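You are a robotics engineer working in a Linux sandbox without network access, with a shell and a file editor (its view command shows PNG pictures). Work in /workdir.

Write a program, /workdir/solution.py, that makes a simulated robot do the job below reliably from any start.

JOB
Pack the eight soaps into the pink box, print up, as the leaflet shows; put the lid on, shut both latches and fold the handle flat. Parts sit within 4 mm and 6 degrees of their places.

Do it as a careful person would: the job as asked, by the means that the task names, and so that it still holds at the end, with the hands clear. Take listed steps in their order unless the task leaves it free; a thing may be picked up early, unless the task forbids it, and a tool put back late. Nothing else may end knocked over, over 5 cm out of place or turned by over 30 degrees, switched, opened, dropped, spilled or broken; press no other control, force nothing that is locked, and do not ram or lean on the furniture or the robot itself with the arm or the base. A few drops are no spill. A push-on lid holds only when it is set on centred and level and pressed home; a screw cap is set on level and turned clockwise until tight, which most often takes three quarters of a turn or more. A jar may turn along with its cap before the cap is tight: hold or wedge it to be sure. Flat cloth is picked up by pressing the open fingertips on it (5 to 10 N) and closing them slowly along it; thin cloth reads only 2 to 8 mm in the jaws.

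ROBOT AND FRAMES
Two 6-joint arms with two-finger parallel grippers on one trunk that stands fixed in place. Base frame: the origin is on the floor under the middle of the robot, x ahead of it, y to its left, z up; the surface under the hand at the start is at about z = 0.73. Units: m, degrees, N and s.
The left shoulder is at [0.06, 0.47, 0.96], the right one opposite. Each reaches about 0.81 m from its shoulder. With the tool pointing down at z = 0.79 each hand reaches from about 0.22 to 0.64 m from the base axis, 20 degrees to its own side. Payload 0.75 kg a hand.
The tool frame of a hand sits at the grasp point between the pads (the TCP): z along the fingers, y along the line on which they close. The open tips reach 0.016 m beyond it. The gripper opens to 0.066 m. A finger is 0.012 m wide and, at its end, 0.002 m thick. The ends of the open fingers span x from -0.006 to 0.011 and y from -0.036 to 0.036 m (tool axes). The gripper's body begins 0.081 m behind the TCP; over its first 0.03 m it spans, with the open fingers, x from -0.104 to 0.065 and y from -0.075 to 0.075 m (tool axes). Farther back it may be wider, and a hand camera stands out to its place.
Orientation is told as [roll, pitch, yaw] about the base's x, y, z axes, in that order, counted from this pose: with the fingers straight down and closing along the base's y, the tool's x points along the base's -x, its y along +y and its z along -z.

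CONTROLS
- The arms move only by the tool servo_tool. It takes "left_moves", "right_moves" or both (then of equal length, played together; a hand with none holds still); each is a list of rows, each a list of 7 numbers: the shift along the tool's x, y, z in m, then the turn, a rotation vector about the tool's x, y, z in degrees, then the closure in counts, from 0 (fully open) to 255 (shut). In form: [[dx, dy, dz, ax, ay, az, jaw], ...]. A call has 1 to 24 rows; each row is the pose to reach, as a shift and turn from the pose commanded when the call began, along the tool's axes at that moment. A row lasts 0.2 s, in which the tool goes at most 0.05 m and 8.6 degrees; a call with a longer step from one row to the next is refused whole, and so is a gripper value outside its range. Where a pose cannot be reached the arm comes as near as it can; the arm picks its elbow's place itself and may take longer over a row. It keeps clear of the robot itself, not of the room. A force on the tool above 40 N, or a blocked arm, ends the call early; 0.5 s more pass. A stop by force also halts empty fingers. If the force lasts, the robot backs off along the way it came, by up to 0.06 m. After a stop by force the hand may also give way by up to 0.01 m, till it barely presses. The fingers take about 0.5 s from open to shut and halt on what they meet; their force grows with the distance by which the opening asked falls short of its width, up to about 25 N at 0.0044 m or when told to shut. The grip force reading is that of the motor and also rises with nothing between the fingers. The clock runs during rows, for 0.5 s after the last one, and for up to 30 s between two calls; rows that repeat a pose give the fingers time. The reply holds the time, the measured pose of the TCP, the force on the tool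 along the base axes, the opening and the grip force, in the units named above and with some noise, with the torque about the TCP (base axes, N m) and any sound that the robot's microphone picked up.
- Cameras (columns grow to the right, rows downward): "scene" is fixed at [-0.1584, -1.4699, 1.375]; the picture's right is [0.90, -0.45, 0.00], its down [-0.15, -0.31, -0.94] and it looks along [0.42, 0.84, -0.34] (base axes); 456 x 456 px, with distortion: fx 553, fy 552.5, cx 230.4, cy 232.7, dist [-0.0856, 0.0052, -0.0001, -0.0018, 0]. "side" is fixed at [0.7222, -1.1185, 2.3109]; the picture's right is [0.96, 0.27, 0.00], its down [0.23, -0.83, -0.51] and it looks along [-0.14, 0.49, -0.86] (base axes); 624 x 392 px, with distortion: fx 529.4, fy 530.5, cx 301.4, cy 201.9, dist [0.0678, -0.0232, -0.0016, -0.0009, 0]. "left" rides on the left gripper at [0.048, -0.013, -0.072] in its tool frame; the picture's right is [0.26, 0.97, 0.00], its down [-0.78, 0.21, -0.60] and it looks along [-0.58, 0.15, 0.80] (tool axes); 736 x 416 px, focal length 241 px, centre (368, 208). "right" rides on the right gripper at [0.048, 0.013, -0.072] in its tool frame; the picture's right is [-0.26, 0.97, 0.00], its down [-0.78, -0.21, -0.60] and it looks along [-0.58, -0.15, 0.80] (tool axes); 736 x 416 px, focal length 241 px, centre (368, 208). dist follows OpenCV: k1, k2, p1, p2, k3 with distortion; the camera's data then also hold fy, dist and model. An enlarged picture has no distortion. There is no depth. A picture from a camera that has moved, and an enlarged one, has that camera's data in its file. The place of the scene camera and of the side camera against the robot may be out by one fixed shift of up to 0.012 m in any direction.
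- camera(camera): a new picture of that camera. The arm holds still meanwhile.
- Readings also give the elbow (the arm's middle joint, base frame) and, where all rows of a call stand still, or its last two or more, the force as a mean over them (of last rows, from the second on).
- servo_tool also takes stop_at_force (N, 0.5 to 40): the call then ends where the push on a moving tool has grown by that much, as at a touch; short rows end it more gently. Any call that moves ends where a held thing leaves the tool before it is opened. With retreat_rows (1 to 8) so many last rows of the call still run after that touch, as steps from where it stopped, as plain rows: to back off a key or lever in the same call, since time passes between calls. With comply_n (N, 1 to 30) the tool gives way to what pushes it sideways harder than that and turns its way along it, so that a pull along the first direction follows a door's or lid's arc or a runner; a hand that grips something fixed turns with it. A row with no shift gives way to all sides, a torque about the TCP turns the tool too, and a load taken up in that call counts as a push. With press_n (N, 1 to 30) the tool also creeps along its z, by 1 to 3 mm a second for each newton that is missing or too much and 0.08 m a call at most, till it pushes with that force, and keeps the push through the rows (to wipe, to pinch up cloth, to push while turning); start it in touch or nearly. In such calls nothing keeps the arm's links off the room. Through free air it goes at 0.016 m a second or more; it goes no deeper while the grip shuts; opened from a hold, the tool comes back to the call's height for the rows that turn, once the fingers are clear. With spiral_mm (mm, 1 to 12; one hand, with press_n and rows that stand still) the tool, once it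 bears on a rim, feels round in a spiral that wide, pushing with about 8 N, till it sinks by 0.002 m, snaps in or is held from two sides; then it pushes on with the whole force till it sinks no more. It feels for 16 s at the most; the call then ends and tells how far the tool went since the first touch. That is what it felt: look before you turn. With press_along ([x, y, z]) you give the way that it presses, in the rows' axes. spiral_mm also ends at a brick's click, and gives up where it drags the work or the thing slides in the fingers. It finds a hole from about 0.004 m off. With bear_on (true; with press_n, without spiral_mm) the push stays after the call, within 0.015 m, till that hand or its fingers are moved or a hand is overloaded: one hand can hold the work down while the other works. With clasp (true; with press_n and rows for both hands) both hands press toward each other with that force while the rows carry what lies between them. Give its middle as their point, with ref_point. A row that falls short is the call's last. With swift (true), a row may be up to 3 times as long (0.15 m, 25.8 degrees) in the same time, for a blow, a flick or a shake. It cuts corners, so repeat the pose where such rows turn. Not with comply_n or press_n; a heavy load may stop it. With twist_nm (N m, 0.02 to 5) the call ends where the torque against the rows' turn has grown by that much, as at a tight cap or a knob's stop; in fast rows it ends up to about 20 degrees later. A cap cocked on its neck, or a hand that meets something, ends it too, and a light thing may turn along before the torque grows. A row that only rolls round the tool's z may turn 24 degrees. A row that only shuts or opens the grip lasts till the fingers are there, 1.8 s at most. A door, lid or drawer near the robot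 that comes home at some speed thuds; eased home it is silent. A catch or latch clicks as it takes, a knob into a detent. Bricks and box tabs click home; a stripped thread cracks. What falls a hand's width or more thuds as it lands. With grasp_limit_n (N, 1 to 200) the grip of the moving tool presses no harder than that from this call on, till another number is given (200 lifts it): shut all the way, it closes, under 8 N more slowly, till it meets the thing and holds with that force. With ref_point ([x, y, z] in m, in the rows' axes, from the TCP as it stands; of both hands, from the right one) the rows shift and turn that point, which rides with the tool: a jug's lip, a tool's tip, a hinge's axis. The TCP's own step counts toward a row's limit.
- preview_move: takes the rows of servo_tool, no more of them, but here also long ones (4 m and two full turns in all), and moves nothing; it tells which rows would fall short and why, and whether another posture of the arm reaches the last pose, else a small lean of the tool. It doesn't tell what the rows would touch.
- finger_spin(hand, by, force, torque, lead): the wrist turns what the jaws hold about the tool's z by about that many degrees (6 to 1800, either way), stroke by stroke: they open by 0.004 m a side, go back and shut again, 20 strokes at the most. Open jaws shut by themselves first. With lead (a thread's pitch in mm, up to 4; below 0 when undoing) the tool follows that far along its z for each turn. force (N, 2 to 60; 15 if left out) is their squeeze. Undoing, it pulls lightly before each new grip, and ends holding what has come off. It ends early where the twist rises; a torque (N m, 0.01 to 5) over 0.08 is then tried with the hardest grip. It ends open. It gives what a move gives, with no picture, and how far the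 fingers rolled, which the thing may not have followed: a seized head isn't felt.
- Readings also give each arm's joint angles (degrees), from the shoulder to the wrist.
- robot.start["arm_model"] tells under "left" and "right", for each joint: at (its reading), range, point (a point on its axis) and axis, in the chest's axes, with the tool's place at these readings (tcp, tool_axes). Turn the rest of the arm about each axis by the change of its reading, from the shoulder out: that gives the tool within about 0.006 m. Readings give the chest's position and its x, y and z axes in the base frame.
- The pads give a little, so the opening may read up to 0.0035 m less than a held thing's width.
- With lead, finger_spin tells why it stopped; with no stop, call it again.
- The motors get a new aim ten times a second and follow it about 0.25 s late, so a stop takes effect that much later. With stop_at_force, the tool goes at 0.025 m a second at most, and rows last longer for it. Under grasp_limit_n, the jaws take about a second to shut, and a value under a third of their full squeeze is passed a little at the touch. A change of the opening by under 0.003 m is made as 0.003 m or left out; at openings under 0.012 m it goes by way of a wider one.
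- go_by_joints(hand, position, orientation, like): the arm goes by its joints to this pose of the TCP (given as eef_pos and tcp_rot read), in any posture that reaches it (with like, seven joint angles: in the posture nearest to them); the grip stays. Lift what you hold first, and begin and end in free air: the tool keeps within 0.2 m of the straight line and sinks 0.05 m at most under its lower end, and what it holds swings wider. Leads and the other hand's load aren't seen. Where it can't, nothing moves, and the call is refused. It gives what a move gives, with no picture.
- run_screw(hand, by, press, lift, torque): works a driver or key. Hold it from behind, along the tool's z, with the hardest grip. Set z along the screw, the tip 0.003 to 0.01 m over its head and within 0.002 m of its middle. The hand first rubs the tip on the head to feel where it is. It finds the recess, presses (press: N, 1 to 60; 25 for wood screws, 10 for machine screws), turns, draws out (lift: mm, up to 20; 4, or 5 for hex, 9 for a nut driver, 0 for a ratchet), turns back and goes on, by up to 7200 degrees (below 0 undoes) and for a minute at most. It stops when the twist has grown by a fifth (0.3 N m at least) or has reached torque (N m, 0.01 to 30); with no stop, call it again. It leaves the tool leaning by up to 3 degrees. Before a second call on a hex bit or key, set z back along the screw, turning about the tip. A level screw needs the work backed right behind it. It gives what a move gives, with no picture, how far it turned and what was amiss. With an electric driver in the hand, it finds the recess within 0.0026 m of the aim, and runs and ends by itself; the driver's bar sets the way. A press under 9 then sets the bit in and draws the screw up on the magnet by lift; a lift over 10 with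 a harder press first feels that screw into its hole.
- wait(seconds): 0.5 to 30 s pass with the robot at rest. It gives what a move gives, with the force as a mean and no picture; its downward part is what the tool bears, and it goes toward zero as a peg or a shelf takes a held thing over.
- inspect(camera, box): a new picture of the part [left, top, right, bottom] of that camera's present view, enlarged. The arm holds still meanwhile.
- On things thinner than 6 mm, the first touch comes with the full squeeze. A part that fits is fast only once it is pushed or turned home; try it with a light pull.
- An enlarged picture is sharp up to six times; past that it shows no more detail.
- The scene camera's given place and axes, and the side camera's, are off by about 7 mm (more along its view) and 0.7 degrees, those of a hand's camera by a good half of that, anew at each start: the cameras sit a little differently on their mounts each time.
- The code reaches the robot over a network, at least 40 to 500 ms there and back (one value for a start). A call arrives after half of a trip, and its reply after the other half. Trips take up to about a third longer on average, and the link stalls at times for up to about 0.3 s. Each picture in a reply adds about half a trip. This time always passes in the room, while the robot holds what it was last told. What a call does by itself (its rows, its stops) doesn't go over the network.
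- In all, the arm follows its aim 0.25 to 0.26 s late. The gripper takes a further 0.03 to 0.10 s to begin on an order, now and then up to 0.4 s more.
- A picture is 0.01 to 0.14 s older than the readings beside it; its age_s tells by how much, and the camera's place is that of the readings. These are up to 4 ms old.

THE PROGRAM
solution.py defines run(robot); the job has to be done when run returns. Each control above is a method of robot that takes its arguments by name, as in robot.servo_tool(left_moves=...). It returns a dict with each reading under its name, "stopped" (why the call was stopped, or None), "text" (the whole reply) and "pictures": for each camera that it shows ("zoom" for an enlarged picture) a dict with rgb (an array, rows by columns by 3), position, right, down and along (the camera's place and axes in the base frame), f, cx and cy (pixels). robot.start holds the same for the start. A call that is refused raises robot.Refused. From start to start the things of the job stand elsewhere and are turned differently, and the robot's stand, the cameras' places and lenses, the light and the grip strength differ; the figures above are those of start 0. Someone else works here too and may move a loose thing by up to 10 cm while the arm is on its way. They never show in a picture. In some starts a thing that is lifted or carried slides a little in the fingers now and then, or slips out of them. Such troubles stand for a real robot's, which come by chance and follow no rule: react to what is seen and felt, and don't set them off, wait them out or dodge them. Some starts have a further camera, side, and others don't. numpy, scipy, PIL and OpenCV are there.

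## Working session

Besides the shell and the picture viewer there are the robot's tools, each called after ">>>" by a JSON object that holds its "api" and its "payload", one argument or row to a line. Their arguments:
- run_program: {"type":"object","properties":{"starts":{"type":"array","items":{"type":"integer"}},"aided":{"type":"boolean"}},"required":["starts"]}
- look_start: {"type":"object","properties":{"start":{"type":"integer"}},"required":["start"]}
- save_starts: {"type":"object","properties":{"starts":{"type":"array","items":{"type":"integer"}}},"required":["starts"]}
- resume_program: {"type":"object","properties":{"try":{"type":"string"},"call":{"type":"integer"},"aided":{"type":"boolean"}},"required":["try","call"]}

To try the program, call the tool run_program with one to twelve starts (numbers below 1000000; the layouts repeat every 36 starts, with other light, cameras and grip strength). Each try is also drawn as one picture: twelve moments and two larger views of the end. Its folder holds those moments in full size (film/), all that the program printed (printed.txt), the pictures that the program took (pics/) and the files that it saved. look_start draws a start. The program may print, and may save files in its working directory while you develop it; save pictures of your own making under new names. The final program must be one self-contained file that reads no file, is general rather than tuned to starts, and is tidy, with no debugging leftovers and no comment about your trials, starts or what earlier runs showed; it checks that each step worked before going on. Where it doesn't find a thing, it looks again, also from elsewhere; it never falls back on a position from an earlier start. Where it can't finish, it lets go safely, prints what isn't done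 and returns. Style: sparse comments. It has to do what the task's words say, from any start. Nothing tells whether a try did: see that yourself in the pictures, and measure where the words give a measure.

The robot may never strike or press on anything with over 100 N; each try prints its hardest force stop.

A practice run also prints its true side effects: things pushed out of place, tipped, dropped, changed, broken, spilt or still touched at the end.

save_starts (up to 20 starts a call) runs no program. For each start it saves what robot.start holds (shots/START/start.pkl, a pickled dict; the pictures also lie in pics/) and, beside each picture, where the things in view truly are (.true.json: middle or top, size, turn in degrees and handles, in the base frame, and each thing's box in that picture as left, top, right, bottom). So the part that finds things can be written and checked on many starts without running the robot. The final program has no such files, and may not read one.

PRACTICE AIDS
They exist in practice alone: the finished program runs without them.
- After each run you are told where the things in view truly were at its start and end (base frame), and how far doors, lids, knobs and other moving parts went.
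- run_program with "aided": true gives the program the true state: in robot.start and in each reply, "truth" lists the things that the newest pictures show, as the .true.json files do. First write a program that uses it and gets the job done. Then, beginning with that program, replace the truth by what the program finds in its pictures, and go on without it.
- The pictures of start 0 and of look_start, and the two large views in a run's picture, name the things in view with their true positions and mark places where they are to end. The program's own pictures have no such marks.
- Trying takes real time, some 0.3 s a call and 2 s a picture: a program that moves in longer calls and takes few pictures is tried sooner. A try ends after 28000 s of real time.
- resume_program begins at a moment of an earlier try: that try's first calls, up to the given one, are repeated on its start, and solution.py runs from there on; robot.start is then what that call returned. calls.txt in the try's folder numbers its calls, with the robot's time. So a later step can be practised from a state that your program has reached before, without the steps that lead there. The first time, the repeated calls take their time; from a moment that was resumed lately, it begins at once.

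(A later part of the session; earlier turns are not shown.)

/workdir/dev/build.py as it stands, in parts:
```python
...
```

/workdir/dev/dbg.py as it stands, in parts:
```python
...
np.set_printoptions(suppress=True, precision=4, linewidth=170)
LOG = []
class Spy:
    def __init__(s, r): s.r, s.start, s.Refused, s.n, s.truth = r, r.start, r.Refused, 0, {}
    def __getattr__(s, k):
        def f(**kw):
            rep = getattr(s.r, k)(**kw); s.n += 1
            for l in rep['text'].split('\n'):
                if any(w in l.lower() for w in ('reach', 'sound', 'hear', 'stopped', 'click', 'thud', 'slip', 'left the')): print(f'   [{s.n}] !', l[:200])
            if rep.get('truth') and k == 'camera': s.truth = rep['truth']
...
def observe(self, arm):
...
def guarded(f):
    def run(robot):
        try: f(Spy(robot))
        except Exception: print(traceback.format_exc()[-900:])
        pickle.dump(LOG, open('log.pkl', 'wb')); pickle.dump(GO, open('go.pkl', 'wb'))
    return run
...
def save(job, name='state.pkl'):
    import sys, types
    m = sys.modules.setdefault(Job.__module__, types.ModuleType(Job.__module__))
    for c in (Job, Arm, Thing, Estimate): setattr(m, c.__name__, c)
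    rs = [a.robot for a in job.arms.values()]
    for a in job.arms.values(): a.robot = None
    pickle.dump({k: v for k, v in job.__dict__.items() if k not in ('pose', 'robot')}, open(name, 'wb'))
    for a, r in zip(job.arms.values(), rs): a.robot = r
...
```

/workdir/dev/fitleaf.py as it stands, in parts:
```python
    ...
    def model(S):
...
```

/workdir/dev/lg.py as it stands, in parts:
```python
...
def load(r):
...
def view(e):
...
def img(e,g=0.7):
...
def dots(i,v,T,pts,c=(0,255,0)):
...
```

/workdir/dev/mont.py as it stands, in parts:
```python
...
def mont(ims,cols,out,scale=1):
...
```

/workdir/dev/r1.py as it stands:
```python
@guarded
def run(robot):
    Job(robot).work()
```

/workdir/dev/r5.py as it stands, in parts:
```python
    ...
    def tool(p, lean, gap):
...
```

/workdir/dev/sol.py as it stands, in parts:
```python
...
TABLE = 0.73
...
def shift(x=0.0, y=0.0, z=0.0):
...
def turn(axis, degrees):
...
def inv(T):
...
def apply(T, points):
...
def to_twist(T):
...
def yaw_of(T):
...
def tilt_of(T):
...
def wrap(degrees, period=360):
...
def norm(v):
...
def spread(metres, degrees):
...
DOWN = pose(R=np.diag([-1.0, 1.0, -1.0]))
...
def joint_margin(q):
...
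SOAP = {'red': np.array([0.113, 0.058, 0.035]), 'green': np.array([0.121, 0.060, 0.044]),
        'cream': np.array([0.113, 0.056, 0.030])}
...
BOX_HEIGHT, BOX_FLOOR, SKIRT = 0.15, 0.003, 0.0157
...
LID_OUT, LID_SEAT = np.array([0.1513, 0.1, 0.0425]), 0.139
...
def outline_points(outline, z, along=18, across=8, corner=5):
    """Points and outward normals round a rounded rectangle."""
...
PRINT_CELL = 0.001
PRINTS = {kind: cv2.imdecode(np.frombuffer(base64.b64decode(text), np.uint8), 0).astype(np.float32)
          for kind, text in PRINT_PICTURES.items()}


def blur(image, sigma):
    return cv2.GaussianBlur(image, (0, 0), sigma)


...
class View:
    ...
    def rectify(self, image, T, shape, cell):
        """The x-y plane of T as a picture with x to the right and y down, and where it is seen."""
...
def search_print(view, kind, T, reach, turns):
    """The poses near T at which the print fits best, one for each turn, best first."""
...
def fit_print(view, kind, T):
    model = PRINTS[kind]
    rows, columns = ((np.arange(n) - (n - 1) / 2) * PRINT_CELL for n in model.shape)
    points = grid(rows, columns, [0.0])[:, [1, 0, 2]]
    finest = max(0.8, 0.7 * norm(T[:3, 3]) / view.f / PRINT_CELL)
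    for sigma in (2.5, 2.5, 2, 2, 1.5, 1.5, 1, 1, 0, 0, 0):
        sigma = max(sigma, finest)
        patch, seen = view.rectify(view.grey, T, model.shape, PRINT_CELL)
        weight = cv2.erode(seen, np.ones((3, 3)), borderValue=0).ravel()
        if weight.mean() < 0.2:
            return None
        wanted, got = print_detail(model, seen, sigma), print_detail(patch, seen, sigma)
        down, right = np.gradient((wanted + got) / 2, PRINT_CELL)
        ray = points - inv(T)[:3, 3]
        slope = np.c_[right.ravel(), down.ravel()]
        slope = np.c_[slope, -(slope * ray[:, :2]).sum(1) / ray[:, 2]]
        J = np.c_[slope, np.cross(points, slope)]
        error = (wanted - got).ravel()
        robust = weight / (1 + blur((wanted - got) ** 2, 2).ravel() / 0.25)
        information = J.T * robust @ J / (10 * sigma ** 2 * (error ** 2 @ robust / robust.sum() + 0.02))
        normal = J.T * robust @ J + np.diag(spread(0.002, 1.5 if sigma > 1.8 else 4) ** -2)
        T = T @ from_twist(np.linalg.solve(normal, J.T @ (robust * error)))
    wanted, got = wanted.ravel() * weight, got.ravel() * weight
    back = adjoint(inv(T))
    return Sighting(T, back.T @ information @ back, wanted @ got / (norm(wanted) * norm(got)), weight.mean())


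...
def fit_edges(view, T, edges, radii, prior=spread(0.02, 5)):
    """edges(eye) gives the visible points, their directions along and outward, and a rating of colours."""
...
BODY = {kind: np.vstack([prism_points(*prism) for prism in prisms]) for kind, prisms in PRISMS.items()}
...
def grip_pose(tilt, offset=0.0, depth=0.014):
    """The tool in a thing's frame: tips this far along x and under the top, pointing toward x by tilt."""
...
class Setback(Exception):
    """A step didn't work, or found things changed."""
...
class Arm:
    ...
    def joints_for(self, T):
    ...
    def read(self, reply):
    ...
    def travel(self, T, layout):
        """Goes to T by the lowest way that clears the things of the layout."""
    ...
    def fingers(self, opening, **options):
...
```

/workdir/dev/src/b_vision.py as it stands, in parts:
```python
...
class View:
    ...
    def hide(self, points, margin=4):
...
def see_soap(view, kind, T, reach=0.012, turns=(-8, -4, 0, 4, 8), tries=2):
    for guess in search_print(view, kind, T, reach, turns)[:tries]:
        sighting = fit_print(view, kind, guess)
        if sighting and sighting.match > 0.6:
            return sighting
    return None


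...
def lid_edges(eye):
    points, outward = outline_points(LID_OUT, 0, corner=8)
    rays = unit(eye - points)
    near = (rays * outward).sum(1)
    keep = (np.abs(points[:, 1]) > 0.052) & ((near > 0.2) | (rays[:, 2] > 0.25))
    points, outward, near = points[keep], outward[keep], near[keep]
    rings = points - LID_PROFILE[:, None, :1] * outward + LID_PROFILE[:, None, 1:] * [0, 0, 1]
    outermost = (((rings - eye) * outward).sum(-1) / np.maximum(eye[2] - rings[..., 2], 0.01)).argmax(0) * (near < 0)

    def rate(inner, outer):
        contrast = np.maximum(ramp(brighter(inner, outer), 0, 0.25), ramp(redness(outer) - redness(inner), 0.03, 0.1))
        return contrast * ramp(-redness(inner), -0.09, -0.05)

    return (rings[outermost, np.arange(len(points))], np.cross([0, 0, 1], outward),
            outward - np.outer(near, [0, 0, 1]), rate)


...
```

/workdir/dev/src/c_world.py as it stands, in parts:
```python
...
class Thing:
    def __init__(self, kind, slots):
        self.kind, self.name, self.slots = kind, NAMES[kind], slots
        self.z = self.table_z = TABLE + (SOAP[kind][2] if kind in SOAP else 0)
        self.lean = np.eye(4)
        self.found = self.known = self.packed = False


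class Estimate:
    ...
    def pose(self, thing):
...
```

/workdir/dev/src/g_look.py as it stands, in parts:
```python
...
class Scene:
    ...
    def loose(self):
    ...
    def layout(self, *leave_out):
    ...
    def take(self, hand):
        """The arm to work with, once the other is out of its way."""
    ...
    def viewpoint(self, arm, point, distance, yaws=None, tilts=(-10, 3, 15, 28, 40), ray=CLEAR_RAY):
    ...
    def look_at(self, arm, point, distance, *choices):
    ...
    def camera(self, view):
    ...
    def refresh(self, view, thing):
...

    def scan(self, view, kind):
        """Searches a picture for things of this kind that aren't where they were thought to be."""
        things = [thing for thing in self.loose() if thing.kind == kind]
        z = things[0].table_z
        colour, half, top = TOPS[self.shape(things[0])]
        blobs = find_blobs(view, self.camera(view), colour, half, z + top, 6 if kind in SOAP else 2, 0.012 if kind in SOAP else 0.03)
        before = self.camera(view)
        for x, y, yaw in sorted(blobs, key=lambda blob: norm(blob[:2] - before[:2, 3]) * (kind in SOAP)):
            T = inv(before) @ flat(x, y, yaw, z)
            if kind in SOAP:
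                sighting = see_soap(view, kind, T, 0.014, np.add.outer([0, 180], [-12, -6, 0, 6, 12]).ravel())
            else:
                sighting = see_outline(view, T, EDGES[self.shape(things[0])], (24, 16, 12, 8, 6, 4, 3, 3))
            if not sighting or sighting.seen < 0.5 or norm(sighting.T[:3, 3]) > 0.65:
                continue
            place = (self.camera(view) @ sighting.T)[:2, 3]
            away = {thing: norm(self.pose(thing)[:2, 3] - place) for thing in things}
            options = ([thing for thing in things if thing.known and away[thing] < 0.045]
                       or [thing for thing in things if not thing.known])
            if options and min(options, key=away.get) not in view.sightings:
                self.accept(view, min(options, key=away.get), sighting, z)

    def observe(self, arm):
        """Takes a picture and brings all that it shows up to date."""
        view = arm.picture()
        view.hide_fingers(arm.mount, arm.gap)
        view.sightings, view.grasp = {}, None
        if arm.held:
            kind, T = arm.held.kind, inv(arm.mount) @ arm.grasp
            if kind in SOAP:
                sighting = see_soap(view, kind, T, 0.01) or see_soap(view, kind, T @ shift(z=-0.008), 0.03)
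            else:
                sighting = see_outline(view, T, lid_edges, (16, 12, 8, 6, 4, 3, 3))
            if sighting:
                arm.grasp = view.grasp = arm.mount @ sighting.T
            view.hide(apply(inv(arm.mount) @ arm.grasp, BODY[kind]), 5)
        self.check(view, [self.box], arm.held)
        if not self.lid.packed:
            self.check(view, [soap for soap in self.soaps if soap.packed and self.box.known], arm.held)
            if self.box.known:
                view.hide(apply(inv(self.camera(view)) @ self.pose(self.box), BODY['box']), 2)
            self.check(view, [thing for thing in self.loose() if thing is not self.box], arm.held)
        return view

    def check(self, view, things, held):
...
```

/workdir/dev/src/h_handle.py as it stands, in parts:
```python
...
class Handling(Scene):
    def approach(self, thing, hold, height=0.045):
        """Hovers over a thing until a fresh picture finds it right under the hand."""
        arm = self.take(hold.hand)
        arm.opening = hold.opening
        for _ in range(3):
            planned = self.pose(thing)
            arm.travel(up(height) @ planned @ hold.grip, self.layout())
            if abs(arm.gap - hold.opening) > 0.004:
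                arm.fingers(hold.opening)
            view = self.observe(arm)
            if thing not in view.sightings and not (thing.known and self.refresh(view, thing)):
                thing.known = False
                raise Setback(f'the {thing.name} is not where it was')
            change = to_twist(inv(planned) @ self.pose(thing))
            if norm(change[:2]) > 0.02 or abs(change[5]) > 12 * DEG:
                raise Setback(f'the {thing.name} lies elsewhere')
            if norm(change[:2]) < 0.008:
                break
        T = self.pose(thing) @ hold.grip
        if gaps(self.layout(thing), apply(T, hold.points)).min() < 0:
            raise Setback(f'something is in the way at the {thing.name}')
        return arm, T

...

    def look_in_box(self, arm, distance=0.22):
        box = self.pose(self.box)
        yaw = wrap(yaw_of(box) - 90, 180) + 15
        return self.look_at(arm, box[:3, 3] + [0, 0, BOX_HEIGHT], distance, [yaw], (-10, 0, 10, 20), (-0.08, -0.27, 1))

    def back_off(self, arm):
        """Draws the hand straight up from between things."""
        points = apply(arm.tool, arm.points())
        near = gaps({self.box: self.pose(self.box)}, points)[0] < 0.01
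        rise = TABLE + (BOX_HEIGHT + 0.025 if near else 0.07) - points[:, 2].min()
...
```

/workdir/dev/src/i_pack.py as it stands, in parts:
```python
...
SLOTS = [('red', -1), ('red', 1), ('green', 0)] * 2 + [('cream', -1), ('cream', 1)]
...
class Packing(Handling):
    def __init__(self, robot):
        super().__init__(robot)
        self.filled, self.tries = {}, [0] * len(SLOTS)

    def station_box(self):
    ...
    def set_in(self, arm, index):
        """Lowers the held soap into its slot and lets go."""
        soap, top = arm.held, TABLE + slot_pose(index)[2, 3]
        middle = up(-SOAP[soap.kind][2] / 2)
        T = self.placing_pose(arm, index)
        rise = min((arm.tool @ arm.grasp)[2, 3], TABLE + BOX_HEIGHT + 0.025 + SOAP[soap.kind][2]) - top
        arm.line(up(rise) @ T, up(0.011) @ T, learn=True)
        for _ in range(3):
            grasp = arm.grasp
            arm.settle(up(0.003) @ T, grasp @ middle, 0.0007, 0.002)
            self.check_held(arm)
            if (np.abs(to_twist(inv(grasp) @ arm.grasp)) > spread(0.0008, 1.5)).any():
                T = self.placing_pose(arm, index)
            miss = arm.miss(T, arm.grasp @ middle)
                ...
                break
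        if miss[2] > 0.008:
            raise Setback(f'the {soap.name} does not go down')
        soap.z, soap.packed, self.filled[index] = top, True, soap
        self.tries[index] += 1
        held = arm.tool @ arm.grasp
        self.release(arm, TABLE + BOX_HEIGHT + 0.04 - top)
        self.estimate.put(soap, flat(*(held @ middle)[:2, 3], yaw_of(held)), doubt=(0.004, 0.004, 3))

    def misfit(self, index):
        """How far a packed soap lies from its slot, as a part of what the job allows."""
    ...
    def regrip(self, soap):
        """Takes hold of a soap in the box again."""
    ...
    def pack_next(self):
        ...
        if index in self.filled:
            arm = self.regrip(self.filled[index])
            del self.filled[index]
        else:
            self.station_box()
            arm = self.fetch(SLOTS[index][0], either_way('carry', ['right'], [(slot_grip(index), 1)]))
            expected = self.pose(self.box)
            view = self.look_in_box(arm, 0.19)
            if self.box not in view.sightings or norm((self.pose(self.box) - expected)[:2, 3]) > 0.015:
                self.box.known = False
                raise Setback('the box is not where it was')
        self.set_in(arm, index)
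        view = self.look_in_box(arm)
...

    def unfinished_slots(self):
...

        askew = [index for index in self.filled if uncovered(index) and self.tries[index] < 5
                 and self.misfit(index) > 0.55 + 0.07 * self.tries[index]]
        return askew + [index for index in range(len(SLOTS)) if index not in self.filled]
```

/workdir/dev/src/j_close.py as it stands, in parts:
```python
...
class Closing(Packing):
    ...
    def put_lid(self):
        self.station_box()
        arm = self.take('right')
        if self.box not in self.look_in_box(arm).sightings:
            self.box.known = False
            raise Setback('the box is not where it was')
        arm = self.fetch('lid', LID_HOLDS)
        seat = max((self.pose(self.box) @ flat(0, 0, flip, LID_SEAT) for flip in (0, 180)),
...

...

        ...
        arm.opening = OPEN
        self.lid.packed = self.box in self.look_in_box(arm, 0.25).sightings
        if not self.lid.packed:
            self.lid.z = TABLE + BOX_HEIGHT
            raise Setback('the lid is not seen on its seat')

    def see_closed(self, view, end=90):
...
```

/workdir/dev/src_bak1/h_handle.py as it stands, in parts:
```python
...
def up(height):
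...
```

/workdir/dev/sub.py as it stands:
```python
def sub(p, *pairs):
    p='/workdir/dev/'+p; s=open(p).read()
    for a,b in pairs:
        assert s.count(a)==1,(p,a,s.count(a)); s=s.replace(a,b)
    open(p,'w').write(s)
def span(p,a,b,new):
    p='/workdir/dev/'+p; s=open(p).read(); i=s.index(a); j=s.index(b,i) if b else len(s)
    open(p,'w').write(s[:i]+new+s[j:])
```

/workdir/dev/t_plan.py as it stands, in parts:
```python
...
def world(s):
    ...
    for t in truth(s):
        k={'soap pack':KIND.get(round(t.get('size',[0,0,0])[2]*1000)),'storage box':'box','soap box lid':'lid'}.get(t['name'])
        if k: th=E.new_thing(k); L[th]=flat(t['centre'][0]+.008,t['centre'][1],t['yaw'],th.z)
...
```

View /workdir/pics/m.png

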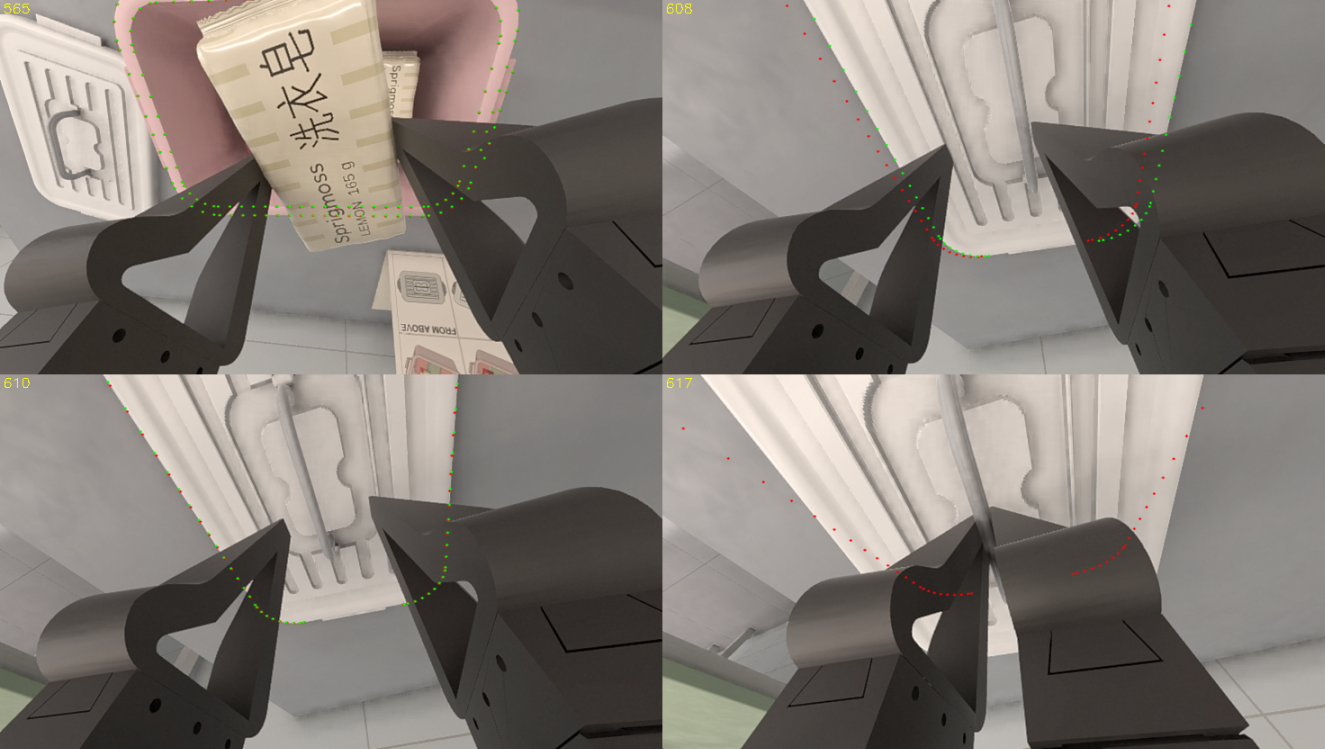

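```bash
cd /workdir/dev && cat > t26.py <<'E'
from lg import *
L=load('021_start21'); out=[]
for n in (610,617,641,667):
    e=L[n]; tool=e['cam']@inv(e['mount']); print(n,tool[:3,3],tilt_of(tool@inv(DOWN)),yaw_of(tool@inv(DOWN)),yaw_of(e['poses'][1][1]),e['poses'][1][1][:3,3],e['gap'], [(t['centre'],t.get('yaw'),t.get('tilt')) for t in e['truth'] if t['name']=='soap box lid'])
e=L[617]; v=view(e); tool=e['cam']@inv(e['mount'])
for tilt in (0,12,25):
    T=inv(e['mount'])@inv(shift(z=.055)@grip_pose(tilt,0,.016)); ed=lid_edges; i=img(e)
    for radii,T0 in (((16,12,8,6,4,3,3),T),):
        s=fit_edges(v,T0,ed,radii); print(tilt,s and (round(s.match,2),round(s.seen,2),(to_twist(inv(T)@s.T)/spread(.001,1)).round(1)))
    dots(i,v,T,ed(inv(T)[:3,3])[0],(0,0,255))
    if s: dots(i,v,s.T,ed(inv(s.T)[:3,3])[0])
    out.append(i)
out.append(v.free[...,None].repeat(3,2).astype(np.uint8)*255)
mont(out,2,'/workdir/pics/m.png',0.7)
E
python t26.py; cat r5.py | head -40
```

```text
610 [ 0.5544 -0.6252  0.8298] 1.4017723106175148 -10.851125378411258 168.6598020152106 [ 0.5502 -0.6349  0.73  ] 0.04 [([0.539, -0.634, 0.741], -12.0, 0)]
617 [ 0.5554 -0.6347  0.8248] 0.5482883966536815 -11.319884187284744 168.60554432548156 [ 0.5498 -0.6346  0.73  ] 0.0025 [([0.541, -0.635, 0.783], -12.0, 1)]
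641 [ 0.5639 -0.6257  0.8127] 1.5380308908760165 78.33463308952757 78.2798823645551 [ 0.5656 -0.6282  0.73  ] 0.0025 [([0.553, -0.629, 0.774], -102.0, 0)]
667 [ 0.5756 -0.6322  0.817 ] 1.0346782850019103 -11.579616358655722 -11.84049144915433 [ 0.5727 -0.6314  0.73  ] 0.0031 [([0.56, -0.63, 0.773], 168.0, 0)]
0 None
12 None
25 None
def flap(angle, u, w):
    return (turn('y', angle) @ shift(u, 0, w))[:3, 3]
@guarded
def run(robot):
    job = resumed(robot, '/workdir/runs/015_start4/half.pkl')
    job.lid.z = TABLE + 0.139
    arm = job.take('right')
    def hinge():
        L = job.pose(job.lid)
        return flat(*L[:2, 3], wrap(yaw_of(L) - 90, 180) - 90) @ shift(0.158, 0, 0.126)
    def tool(p, lean, gap):
        R = turn('y', lean) @ DOWN @ turn('z', FLIP)
        upper = -np.sign(R[0, 1]) if lean < 80 else np.sign(R[2, 1])
        return hinge() @ shift(*p) @ R @ inv(TIP @ shift(0, upper * gap / 2))
    def look(lean):
        T = tool((0, 0, 0), lean, 0); T[:3, 3] = 0
        T[:3, 3] = apply(hinge(), [[-0.11, 0, 0.025]])[0] - apply(T @ arm.mount, [unit(np.array([-0.0, -0.42, 1])) * 0.29])[0]
        print('look q', arm.joints_for(T), gaps(job.layout(), apply(T, arm.points())))
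        arm.travel(T, job.layout()); a = arm.tool; job.observe(arm); print('corr', to_twist(inv(a) @ arm.tool) / spread(.001, 1))
    def say(tag, T):
        job.observe(arm); print(tag, (hinge()[:3, :3].T @ arm.miss(T) * 1000).round(1), arm.force, angles(arm))
    FLIP = -90; LEAN = 68
    look(LEAN)
    T = tool((0.06, 0, -0.02), LEAN, 0); arm.travel(T, job.layout()); say('hover', T)
    T = tool((0.014, 0, -0.036), LEAN, 0); arm.line(T, learn=True); say('under', T)
    for a in (110, 80, 50, 25):
        T = tool(flap(a, 0.012, 0.021), LEAN, 0); arm.line(T, step=0.008); say(f'arc {a}', T)
    for x in (0.012, 0.006, 0.0, -0.006, -0.012, -0.018):
        T = tool((x, 0, 0.023), LEAN, 0); arm.line(T, step=0.008); say(f'push {x}', T)
        if 'click' in arm.heard: break
    T = tool((0.05, 0, 0.04), LEAN, 0); arm.line(T, step=0.008); say('out', T)
    look(LEAN); zoom(job, arm, hinge()[:3, 3] + [0, 0, 0.02], 4)
    look(20); zoom(job, arm, hinge()[:3, 3] + [0, 0, 0.02], 4)
    save(job, 'one.pkl')
```

View /workdir/pics/m.png

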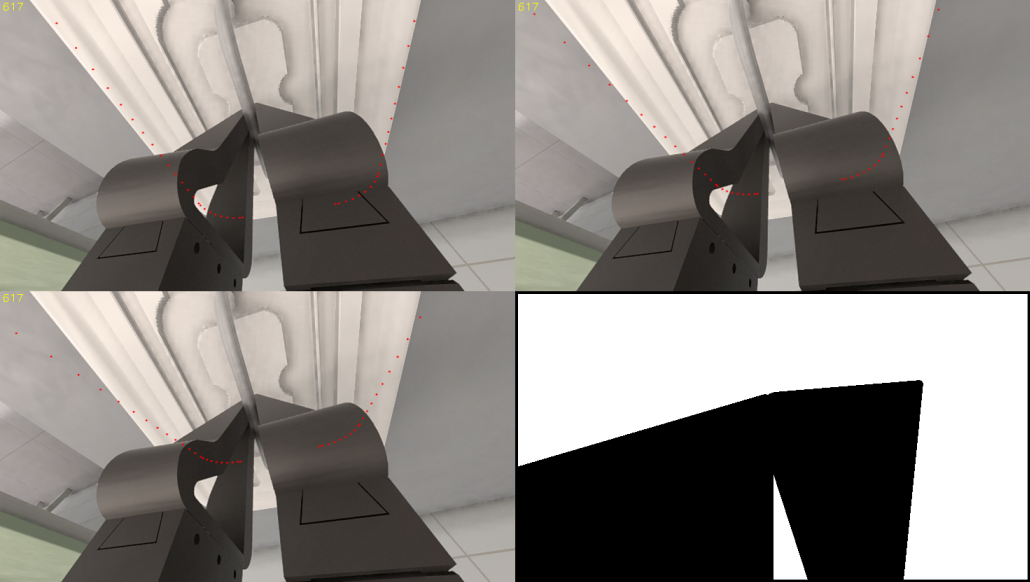

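```bash
cd /workdir/dev && cat ../runs/013_start4/printed.txt | cut -c1-170 | head -40; cat r3.py; cat t_lid.py | head -30
```

```text
   [10] r sees b0.87 l0.97  
   [13] r sees b0.96  
   [15] r sees b0.92  
   [18] r sees l1.00  
   [25] l sees   
   [27] l sees   
   [29] l sees b0.89  
   [31] l sees   
   box True [  0.483  -0.27  283.589];   lid True [ 0.479 -0.644  3.543];   red False [  0.472  -0.282 -80.628];   red False [  0.472  -0.282 -80.628];   red False [  0.4
   [34] r sees b0.83  
saved surveyed.pkl at call 34
   [36] r sees   
   [38] r sees   
   [49] r sees   tip in lid [-2.1  1.9 39.9] [0.5 0.9 0.1]
gap 0.0035 grasp [-2.7182  2.2705  0.8605  0.4817  0.8721  0.0879]
saved held.pkl at call 49
   [53] r sees   tip in lid [-2.   1.8 39.9] [0.5 0.8 0.1]
grasp [-2.5576  2.1198  0.8663  0.4578  0.8002  0.1086]
[ 0.0002 -0.0003  0.0167] [0.4 0.5 0.2]
0.008 [ 0.0008 -0.0014  0.0063] [-0.1  1.6  1. ]
0.0 [ 0.005  -0.0013  0.0038] [ 2.6  0.8 11.3]
-0.008 [ 0.0081 -0.0001  0.0011] [ 4.9  0.3 14.7]
   [60] r sees   tip in lid [ 0.1  1.3 46.2] [ 0.4 -0.5 -0.2]
   [64] r sees   
1.0 [  0.6201  -1.0553 140.9802   0.3519  -0.3232  -0.1506]
   [66] r sees l1.00  
1.0 [  0.2483  -0.7854 139.1201   0.1927  -0.3909  -0.1875]
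saved on.pkl at call 67
90.03761053085327
@guarded
def run(robot):
    job = resumed(robot, '/workdir/runs/013_start4/on.pkl')
    arm = job.take('right')
    L = job.pose(job.lid); yaw = wrap(yaw_of(L) - 90, 180); L = flat(*L[:2, 3], yaw + 90, L[2, 3])
    at = lambda *p: apply(L, [p])[0]
    job.look_at(arm, at(0, 0, 0.018), 0.16, [yaw + 15], (-10, 0))
    zoom(job, arm, at(0.055, 0, 0.018), 5); zoom(job, arm, at(-0.055, 0, 0.018), 5)
    job.look_at(arm, at(0.055, 0, 0.018), 0.15, [yaw + 70], (10, 20))
    zoom(job, arm, at(0.055, 0, 0.018), 5)
    for dy, tilt in ((0, 55), (50, 55), (85, 60)):
        try:
            job.look_at(arm, at(-0.16, 0, -0.02), 0.17, [yaw + dy], (tilt, tilt - 10, tilt - 20))
            zoom(job, arm, at(-0.16, 0, -0.02), 2.5)
        except Setback as e: print(e)
import sys,pickle,time; sys.path[:0]=['/workdir/dev','/workdir']
import sol
from mkprint import *
ims=[]; LV=[]
for s in(4,16,20):
    V=load(s,'right',('box','lid')); E=Estimate(); box=E.new_thing('box'); lid=E.new_thing('lid'); tr={t['name']:t for t in truth(s)}
    for j,v in enumerate(V):
        E.follow('right',v.q); cam=E.tool('right',v.q,0)@v.mount
        if v.tag=='box':
            if j==0:
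                b=find_blobs(v,cam,'box',RIM_OUT[:2],TABLE+.14,1,.03); print(b,tr['storage box']['centre'],tr['storage box']['yaw']); E.put(box,flat(*b[0]),TABLE)
            S=see_outline(v,inv(cam)@E.pose(box),box_edges,(24,16,12,8,6,4,3,3) if j==0 else (12,8,6,4,3,3))
            if S is None: print('miss'); continue
            ok=E.update(box,v,S); print(f'{S.match:.2f}/{E.surprise:.0f}',end=' ')
        else:
            t=tr['soap box lid']; b=find_blobs(v,cam,'lid',LID_OUT[:2],TABLE+.015,1,.03)
            T=inv(cam)@flat(*t['centre'][:2],t['yaw']); S=fit_edges(v,T,lid_edges,(8,6,4,3,3)); print(np.array(b)[:1],t['centre'],t['yaw'],S.match,to_twist(inv(T)@S.T)/spread(.001,1)); LV.append((v,S.T,T))
            if j%3==0 and s!=16: ims.append(v.rectify(v.rgb,S.T@shift(z=.018),(440,680),.0005)[0])
    print(E.x[box.slots],E.x[:10])
pickle.dump(LV,open('dev/lidviews.pkl','wb'))
mont([np.clip((i[:,:,::-1]-np.percentile(i,30))*1.8+60,0,255).astype(np.uint8) for i in ims],3,'pics/m2.png',.9)
```

```bash
cd /workdir/dev && cat > t26.py <<'E'
from lg import *
L=load('021_start0'); out=[]
for n in (295,304):
    e=L[n]; v=view(e); k=[i for i,p in enumerate(e['poses']) if p[0]=='green' and norm(p[1][:2,3]-[.33,-.11])<.02][0]
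    T=inv(e['cam'])@e['poses'][k][1]
    for g in search_print(v,'green',T,.012,(-8,-4,0,4,8))[:2]+[T]:
        s=fit_print(v,'green',g); print(n,(to_twist(inv(T)@g)/spread(.001,1)).round(1),s and (round(s.match,2),round(s.seen,2),(to_twist(inv(T)@s.T)/spread(.001,1)).round(1)))
    p,seen=v.rectify(v.rgb,s.T,PRINTS['green'].shape,.001)
    out+= [cv2.resize((p*seen[...,None])[...,::-1].clip(0,255).astype(np.uint8),None,fx=4,fy=4)]
out+=[cv2.resize(PRINTS['green'][...,None].repeat(3,2).astype(np.uint8),None,fx=4,fy=4)]
mont(out,3,'/workdir/pics/m.png',1)
E
python t26.py
```

```text
295 [6. 2. 0. 0. 0. 0.] (np.float32(0.47), np.float32(0.9), array([ 6.2,  2. , -0.7, -0.1,  0.7,  0.2]))
295 [ 5.8  2.4  0.  -0.  -0.   4. ] (np.float32(0.47), np.float32(0.9), array([ 6.2,  2. , -0.8, -0.2,  0.6,  0.2]))
295 [0. 0. 0. 0. 0. 0.] (np.float32(0.46), np.float32(0.89), array([ 6.3,  1.8, -0.4, -0. ,  1.3,  0.4]))
304 [ 1.9 -2.1  0.   0.  -0.  -4. ] (np.float32(0.29), np.float32(0.93), array([-5.8, -1.6, -8.5,  1. ,  6.5, -2.6]))
304 [ 2. -2.  0.  0.  0.  0.] (np.float32(0.31), np.float32(0.93), array([-4.3, -1.5, -6.8,  0.9,  5.2, -2. ]))
304 [0. 0. 0. 0. 0. 0.] (np.float32(0.35), np.float32(0.93), array([-2. , -1.4, -4.4,  1.1,  3.3, -1.3]))
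```

View /workdir/pics/m.png

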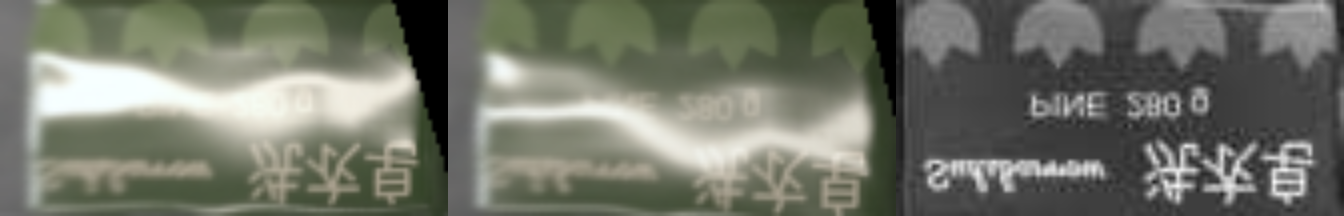

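```bash
cd /workdir/dev && cat > t27.py <<'E'
from lg import *
R={k:[] for k in SOAP}; ims={k:[] for k in SOAP}
for r in ('021_start0','021_start8','021_start21','011','012_start1'):
    try: L=load(r)
    except Exception as x: print(r,x); continue
    for n,e in L.items():
        if not e.get('file') or not e.get('seen'): continue
        v=view(e)
        for i,T,inf,m,seen in e['seen']:
            k=e['poses'][i][0]
            if k in SOAP and T[2,3]<.22:
                p,s=v.rectify(v.grey,T,PRINTS[k].shape,.001); p=p[6:-6,6:-6][s[6:-6,6:-6]>0]
                R[k].append((m,np.percentile(p,25),np.percentile(p,50),np.percentile(p,99)))
                if m<.8: ims[k].append(cv2.resize(v.rectify(v.rgb,T,(64,124),.001)[0][...,::-1].clip(0,255).astype(np.uint8),None,fx=1.5,fy=1.5))
for k,a in R.items():
    a=np.array(a); print(k,len(a),'match',np.percentile(a[:,0],[0,10,50,90]).round(2),'p25',np.percentile(a[:,1],[0,50,100]).round(),'ratio',np.percentile(a[:,3]/a[:,1],[0,10,25,50,75,90,100]).round(2), np.percentile(a[:,3]/a[:,2],[0,10,25,50,75,90,100]).round(2))
mont(sum((i[:14] for i in ims.values()),[]),7,'/workdir/pics/m.png',1)
E
python t27.py
```

```text
red 59 match [0.73 0.9  0.94 0.96] p25 [52. 69. 90.] ratio [1.88 2.04 2.08 2.19 2.42 2.65 3.74] [1.63 1.91 1.96 2.04 2.11 2.19 2.65]
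green 16 match [0.71 0.81 0.89 0.96] p25 [51. 65. 86.] ratio [2.1  2.18 2.25 2.4  2.48 2.55 3.16] [1.98 2.01 2.04 2.13 2.3  2.36 2.5 ]
cream 24 match [0.68 0.86 0.94 0.96] p25 [121. 142. 174.] ratio [1.12 1.16 1.19 1.23 1.36 1.75 1.82] [1.05 1.07 1.1  1.13 1.23 1.64 1.71]
```

View /workdir/pics/m.png

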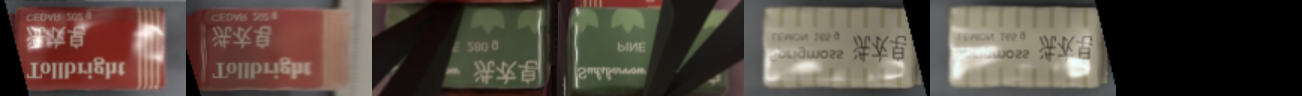

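```bash
cd /workdir/dev && python - <<'E'
from sub import *
sub('src/b_vision.py',
("""        patch, seen = view.rectify(view.grey, T, model.shape, PRINT_CELL)
        weight =""","""        patch, seen = view.rectify(view.grey, T, model.shape, PRINT_CELL)
        if seen.any():
            seen = cv2.erode(seen * (blur(patch, 1) < GLARE[kind] * np.percentile(patch[seen > 0], 25)), np.ones((2, 2)))
        weight ="""),
("""def blur(image""","""# Glare on the film begins at these multiples of the wrapper's own brightness.
GLARE = {'red': 2.25, 'green': 2.25, 'cream': 1.3}


def blur(image"""))
s=open('src/b_vision.py').read().replace("PRINT_PICTURES.items()}\n\n\n#","PRINT_PICTURES.items()}\n#"); open('src/b_vision.py','w').write(s)
E
python build.py dev/dbg.py dev/r1.py; python t26.py; cat > t27.py <<'E'
from lg import *
import sol
R={k:[] for k in SOAP}
for r in ('021_start0','021_start8','021_start21','011'):
    L=load(r)
    for n,e in L.items():
        if not e.get('file') or not e.get('seen'): continue
        v=view(e)
        if e['load']>0 and e['grasp'] is None: continue
        for i,T,inf,m,seen in e['seen']:
            k=e['poses'][i][0]
            if k in SOAP and e['load']==0 and e['poses'][i][1][2,3]<.78:
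                s=fit_print(v,k,T)
                R[k].append((m,s.match if s else 0,seen,s.seen if s else 0,*(np.abs(to_twist(inv(T)@s.T)/spread(.001,1)) if s else [9]*6)))
for k,a in R.items():
    a=np.array(a); print(k,len(a)); print(np.percentile(a,[0,10,50,90,100],axis=0).round(2))
E
python t27.py
```

```text
295 [6. 2. 0. 0. 0. 0.] (np.float32(0.58), np.float32(0.73), array([ 5.7,  2.2, -1.3, -0.4,  1.2,  0.3]))
295 [ 5.8  2.4  0.  -0.  -0.   4. ] (np.float32(0.57), np.float32(0.73), array([ 5.3,  2.4, -1.7, -0.7,  1.6,  0.5]))
295 [0. 0. 0. 0. 0. 0.] (np.float32(0.58), np.float32(0.73), array([ 5.6,  2.2, -1.3, -0.4,  1.4,  0.4]))
304 [ 1.9 -2.1  0.   0.  -0.  -4. ] (np.float32(0.57), np.float32(0.77), array([ 0.6, -1.4, -1.6,  0.3,  1.2,  0. ]))
304 [ 2. -2.  0.  0.  0.  0.] (np.float32(0.63), np.float32(0.76), array([ 1.5, -1.4, -0.8,  0.1,  0.3,  0.2]))
304 [0. 0. 0. 0. 0. 0.] (np.float32(0.63), np.float32(0.76), array([ 1.5, -1.4, -0.8,  0.1,  0.3,  0.2]))
red 159
[[0.68 0.68 0.45 0.44 0.   0.   0.   0.   0.   0.  ]
 [0.82 0.82 0.64 0.67 0.   0.   0.   0.   0.   0.  ]
 [0.89 0.89 0.94 0.94 0.   0.   0.01 0.01 0.01 0.  ]
 [0.96 0.96 0.94 0.94 0.22 0.11 0.41 0.11 0.12 0.03]
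 [0.98 0.97 0.94 0.94 9.89 3.36 7.08 0.88 3.7  2.  ]]
green 70
[[0.61 0.69 0.37 0.33 0.   0.   0.   0.   0.   0.  ]
 [0.83 0.86 0.65 0.65 0.   0.   0.   0.   0.   0.  ]
 [0.89 0.89 0.95 0.93 0.   0.   0.02 0.01 0.02 0.  ]
 [0.95 0.96 0.95 0.95 0.1  0.1  0.22 0.25 0.22 0.04]
 [0.98 0.98 0.95 0.95 4.74 0.83 5.67 2.95 1.41 1.85]]
cream 74
[[0.62 0.62 0.37 0.36 0.   0.   0.   0.   0.   0.  ]
 [0.87 0.89 0.58 0.55 0.   0.   0.   0.   0.   0.  ]
 [0.92 0.92 0.94 0.92 0.01 0.01 0.04 0.01 0.02 0.  ]
 [0.95 0.96 0.94 0.94 0.67 0.15 1.01 0.09 0.29 0.06]
 [0.98 0.97 0.94 0.94 2.27 0.75 1.83 0.99 0.69 0.18]]
```

```bash
cd /workdir/dev && python - <<'E'
from sub import *
sub('src/b_vision.py',
("""            seen = cv2.erode(seen * (blur(patch, 1) < GLARE[kind] * np.percentile(patch[seen > 0], 25)), np.ones((2, 2)))
""","""            glare = blur(patch, 1) > GLARE[kind] * np.percentile(patch[seen > 0], 25)
            seen *= blur(glare * seen, 2) < 0.12
"""),
("""        if sighting and sighting.match > 0.6:
""","""        if sighting and 0.4 < sighting.match < 0.85:
            sighting = fit_print(view, kind, sighting.T)
        if sighting and sighting.match > 0.6:
"""))
E
python build.py dev/dbg.py dev/r1.py; python t26.py; python t27.py; cat > t28.py <<'E'
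from lg import *
R={k:[] for k in SOAP}; rng=np.random.default_rng(0)
for r in ('021_start0','021_start8','021_start21','011'):
    L=load(r)
    for n,e in L.items():
        if not e.get('file') or not e.get('seen') or e['load']>0: continue
        v=view(e)
        for i,T,inf,m,seen in e['seen']:
            k=e['poses'][i][0]
            if k in SOAP:
                T2=T@shift(*rng.normal(0,.02,2))@turn('z',rng.choice([180,180,90,40]))
                for g in search_print(v,k,T2,.026,np.arange(-24,25,12))[:1]:
                    s=fit_print(v,k,g); s=s and fit_print(v,k,s.T)
                    if s and norm(to_twist(inv(T)@s.T)[3:])>.3 and norm(to_twist(inv(T)@s.T)[:3])<.04: R[k].append((s.match,s.seen))
for k,a in R.items():
    a=np.array(a); print(k,len(a),a[np.argsort(-a[:,0])[:5]].round(2).tolist())
E
python t28.py
```

```text
295 [6. 2. 0. 0. 0. 0.] (np.float32(0.62), np.float32(0.68), array([ 5.4,  2.4, -1.7, -0.5,  1.4,  0.4]))
295 [ 5.8  2.4  0.  -0.  -0.   4. ] (np.float32(0.55), np.float32(0.7), array([ 3.8,  3. , -3.2, -1.5,  3. ,  1.1]))
295 [0. 0. 0. 0. 0. 0.] (np.float32(0.62), np.float32(0.68), array([ 5.4,  2.4, -1.6, -0.4,  1.4,  0.4]))
304 [ 1.9 -2.1  0.   0.  -0.  -4. ] (np.float32(0.65), np.float32(0.7), array([ 1.4, -1.3, -0.9,  0. ,  0.3,  0.2]))
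304 [ 2. -2.  0.  0.  0.  0.] (np.float32(0.65), np.float32(0.7), array([ 1.5, -1.3, -0.9, -0. ,  0.2,  0.1]))
304 [0. 0. 0. 0. 0. 0.] (np.float32(0.65), np.float32(0.7), array([ 1.5, -1.3, -0.9,  0. ,  0.2,  0.2]))
red 159
[[0.68 0.68 0.45 0.45 0.   0.   0.   0.   0.   0.  ]
 [0.82 0.82 0.64 0.68 0.   0.   0.   0.   0.   0.  ]
 [0.89 0.89 0.94 0.94 0.   0.   0.01 0.   0.   0.  ]
 [0.96 0.96 0.94 0.94 0.11 0.11 0.32 0.08 0.11 0.03]
 [0.98 0.97 0.94 0.94 9.89 3.04 7.08 0.63 3.7  2.  ]]
green 70
[[0.61 0.69 0.37 0.35 0.   0.   0.   0.   0.   0.  ]
 [0.83 0.86 0.65 0.64 0.   0.   0.   0.   0.   0.  ]
 [0.89 0.9  0.95 0.93 0.   0.   0.01 0.   0.01 0.  ]
 [0.95 0.96 0.95 0.95 0.05 0.06 0.18 0.15 0.14 0.03]
 [0.98 0.98 0.95 0.95 3.9  0.91 4.79 3.21 0.93 2.12]]
cream 74
[[0.62 0.62 0.37 0.37 0.   0.   0.   0.   0.   0.  ]
 [0.87 0.89 0.58 0.55 0.   0.   0.   0.   0.   0.  ]
 [0.92 0.92 0.94 0.92 0.01 0.01 0.02 0.01 0.01 0.  ]
 [0.95 0.96 0.94 0.94 0.81 0.13 1.04 0.09 0.33 0.06]
 [0.98 0.97 0.94 0.94 2.27 0.75 1.83 1.58 2.02 0.18]]
red 128 [[0.5299999713897705, 0.4300000071525574], [0.4300000071525574, 0.4099999964237213], [0.4300000071525574, 0.9399999976158142], [0.4000000059604645, 0.6299999952316284], [0.38999998569488525, 0.4099999964237213]]
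green 59 [[0.49000000953674316, 0.75], [0.47999998927116394, 0.699999988079071], [0.46000000834465027, 0.8600000143051147], [0.4399999976158142, 0.949999988079071], [0.4399999976158142, 0.8799999952316284]]
cream 44 [[0.5400000214576721, 0.9399999976158142], [0.5400000214576721, 0.3400000035762787], [0.5099999904632568, 0.8500000238418579], [0.5099999904632568, 0.9399999976158142], [0.49000000953674316, 0.8999999761581421]]
```

```bash
cd /workdir/dev && python - <<'E'
from sub import *
sub('src/b_vision.py',
("""        if sighting and sighting.match > 0.6:
            return sighting
""","""        as_expected = sighting and (np.abs(to_twist(inv(T) @ sighting.T)) < spread(0.003, 4)).all()
        if sighting and sighting.match > (0.45 if as_expected else 0.6):
            return sighting
"""),
("points, outward = outline_points(LID_OUT, 0, corner=8)","points, outward = outline_points(LID_OUT, 0, 36, corner=8)"))
sub('src/g_look.py',
("""    def scan(self, view, kind):""","""    def glance(self, arm, thing, T):
        \"\"\"Looks at a thing from T, and from a little aside if glare or the fingers hide it there.\"\"\"
        for aside in (shift(), shift(0.02, 0, -0.045), shift(0, 0.035, -0.07)):
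            if joint_margin(arm.joints_for(T @ aside)) > -3:
                arm.travel(T @ aside, self.layout())
                if abs(arm.gap - arm.opening) > 0.004 and not arm.held:
                    arm.fingers(arm.opening)
                view = self.observe(arm)
                if thing in view.sightings or self.refresh(view, thing):
                    return view
        thing.known = False
        raise Setback(f'the {thing.name} is not where it was')

    def scan(self, view, kind):"""),
("""            if self.box.known:
                view.hide(apply(inv(self.camera(view)) @ self.pose(self.box), BODY['box']), 2)
            self.check(view, [thing for thing in self.loose() if thing is not self.box], arm.held)
""","""            free = view.free.copy()
            if self.box.known:
                view.hide(apply(inv(self.camera(view)) @ self.pose(self.box), BODY['box']), 2)
            self.check(view, [thing for thing in self.loose() if thing is not self.box], arm.held)
            view.free = free
"""))
span('src/h_handle.py',"            arm.travel(up(height) @ planned @ hold.grip","            change = to_twist","            self.glance(arm, thing, up(height) @ planned @ hold.grip)\n")
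sub('src/h_handle.py',
("""    def look_in_box(self, arm, distance=0.22):
        box = self.pose(self.box)
        yaw = wrap(yaw_of(box) - 90, 180) + 15
        return self.look_at(arm, box[:3, 3] + [0, 0, BOX_HEIGHT], distance, [yaw], (-10, 0, 10, 20), (-0.08, -0.27, 1))
""","""    def look_in_box(self, arm, distance=0.22):
        box = self.pose(self.box)
        yaw = wrap(yaw_of(box) - 90, 180) + 15
        T = self.viewpoint(arm, box[:3, 3] + [0, 0, BOX_HEIGHT], distance, [yaw], (-10, 0, 10, 20), (-0.08, -0.27, 1))
        view = self.glance(arm, self.box, T)
        if arm.held and norm((self.pose(self.box) - box)[:2, 3]) > 0.015:
            raise Setback('the box has been moved')
        return view
"""))
sub('src/c_world.py',("self.lean = np.eye(4)\n        self.found","self.lean, self.slot = np.eye(4), None\n        self.found"))
sub('src/i_pack.py',
("self.filled, self.tries = {}, [0] * len(SLOTS)\n","""self.tries = [0] * len(SLOTS)

    @property
    def filled(self):
        return {soap.slot: soap for soap in self.soaps if soap.packed}
"""),
("soap.z, soap.packed, self.filled[index] = top, True, soap\n        self.tries[index] += 1\n","soap.z, soap.packed, soap.slot = top, True, index\n"),
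("""            arm = self.regrip(self.filled[index])
            del self.filled[index]
""","""            self.tries[index] += 1
            arm = self.regrip(self.filled[index])
"""),
("""            expected = self.pose(self.box)
            view = self.look_in_box(arm, 0.19)
            if self.box not in view.sightings or norm((self.pose(self.box) - expected)[:2, 3]) > 0.015:
                self.box.known = False
                raise Setback('the box is not where it was')
""","""            self.look_in_box(arm, 0.19)
"""),
("""self.tries[index] < 5
                 and self.misfit(index) > 0.55 + 0.07 * self.tries[index]]""","""self.tries[index] < 4
                 and self.misfit(index) > (0.65 + 0.08 * self.tries[index] if index == max(self.filled) else 0.92)]"""))
sub('src/j_close.py',
("""        arm = self.take('right')
        if self.box not in self.look_in_box(arm).sightings:
            self.box.known = False
            raise Setback('the box is not where it was')
""","""        self.look_in_box(self.take('right'))
"""),
("""        self.lid.packed = self.box in self.look_in_box(arm, 0.25).sightings
        if not self.lid.packed:
            self.lid.z = TABLE + BOX_HEIGHT
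            raise Setback('the lid is not seen on its seat')
""","""        self.look_in_box(arm, 0.25)
"""))
sub('dbg.py',("LOG = []\n","""LOG = []
import builtins
_f = open('log.txt', 'w'); EVENTS = []
def print(*a, **k):
    builtins.print(*a, **k, file=_f); _f.flush(); s = ' '.join(map(str, a))
    if s.startswith(('Setback', 'Not done', 'The box is', 'Traceback', 'regrip')) or '] !' in s or 'Error' in s: EVENTS.append(f'[{SPY[0].n}]' + s.strip()[-600 if 'Error' in s else 0:].replace('Setback: ', '').replace('the ', ''))
SPY = []
"""),
("        try: f(Spy(robot))\n","        SPY.append(Spy(robot))\n        try: f(SPY[0])\n"),
("        pickle.dump(LOG,","        builtins.print('; '.join(EVENTS)[-1100:], 'wall', round(time.time() - T0))\n        pickle.dump(LOG,"),
("if k not in ('pose', 'robot')}","if k not in ('pose', 'robot', 'filled')}"))
E
python build.py dev/dbg.py dev/r1.py; python t26.py; python - <<'E'
from lg import *
L=load('021_start21')
for n in (617,641,667,691):
    e=L[n]; v=view(e); T=inv(e['mount'])@inv(shift(z=.055)@grip_pose(0,0,.016))
    s=fit_edges(v,T,lid_edges,(16,12,8,6,4,3,3)); print(s and (round(s.match,2),round(s.seen,2),(to_twist(inv(T)@s.T)/spread(.001,1)).round(1)))
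E
```

```text
295 [6. 2. 0. 0. 0. 0.] (np.float32(0.62), np.float32(0.68), array([ 5.4,  2.4, -1.7, -0.5,  1.4,  0.4]))
295 [ 5.8  2.4  0.  -0.  -0.   4. ] (np.float32(0.55), np.float32(0.7), array([ 3.8,  3. , -3.2, -1.5,  3. ,  1.1]))
295 [0. 0. 0. 0. 0. 0.] (np.float32(0.62), np.float32(0.68), array([ 5.4,  2.4, -1.6, -0.4,  1.4,  0.4]))
304 [ 1.9 -2.1  0.   0.  -0.  -4. ] (np.float32(0.65), np.float32(0.7), array([ 1.4, -1.3, -0.9,  0. ,  0.3,  0.2]))
304 [ 2. -2.  0.  0.  0.  0.] (np.float32(0.65), np.float32(0.7), array([ 1.5, -1.3, -0.9, -0. ,  0.2,  0.1]))
304 [0. 0. 0. 0. 0. 0.] (np.float32(0.65), np.float32(0.7), array([ 1.5, -1.3, -0.9,  0. ,  0.2,  0.2]))
(np.float64(1.0), np.float64(0.2), array([ 1. , -1.3,  3.7, -0.2, -0.5, -0.1]))
(np.float64(1.0), np.float64(0.19), array([ 0.2, -1.7,  6.1, -0.4, -0.1, -0.1]))
(np.float64(1.0), np.float64(0.2), array([ 2.2, -0. ,  0.8,  0. , -1. , -0.1]))
(np.float64(1.0), np.float64(0.2), array([ 0.8, -3.8, -1. , -0.5, -0.4, -0.2]))
```

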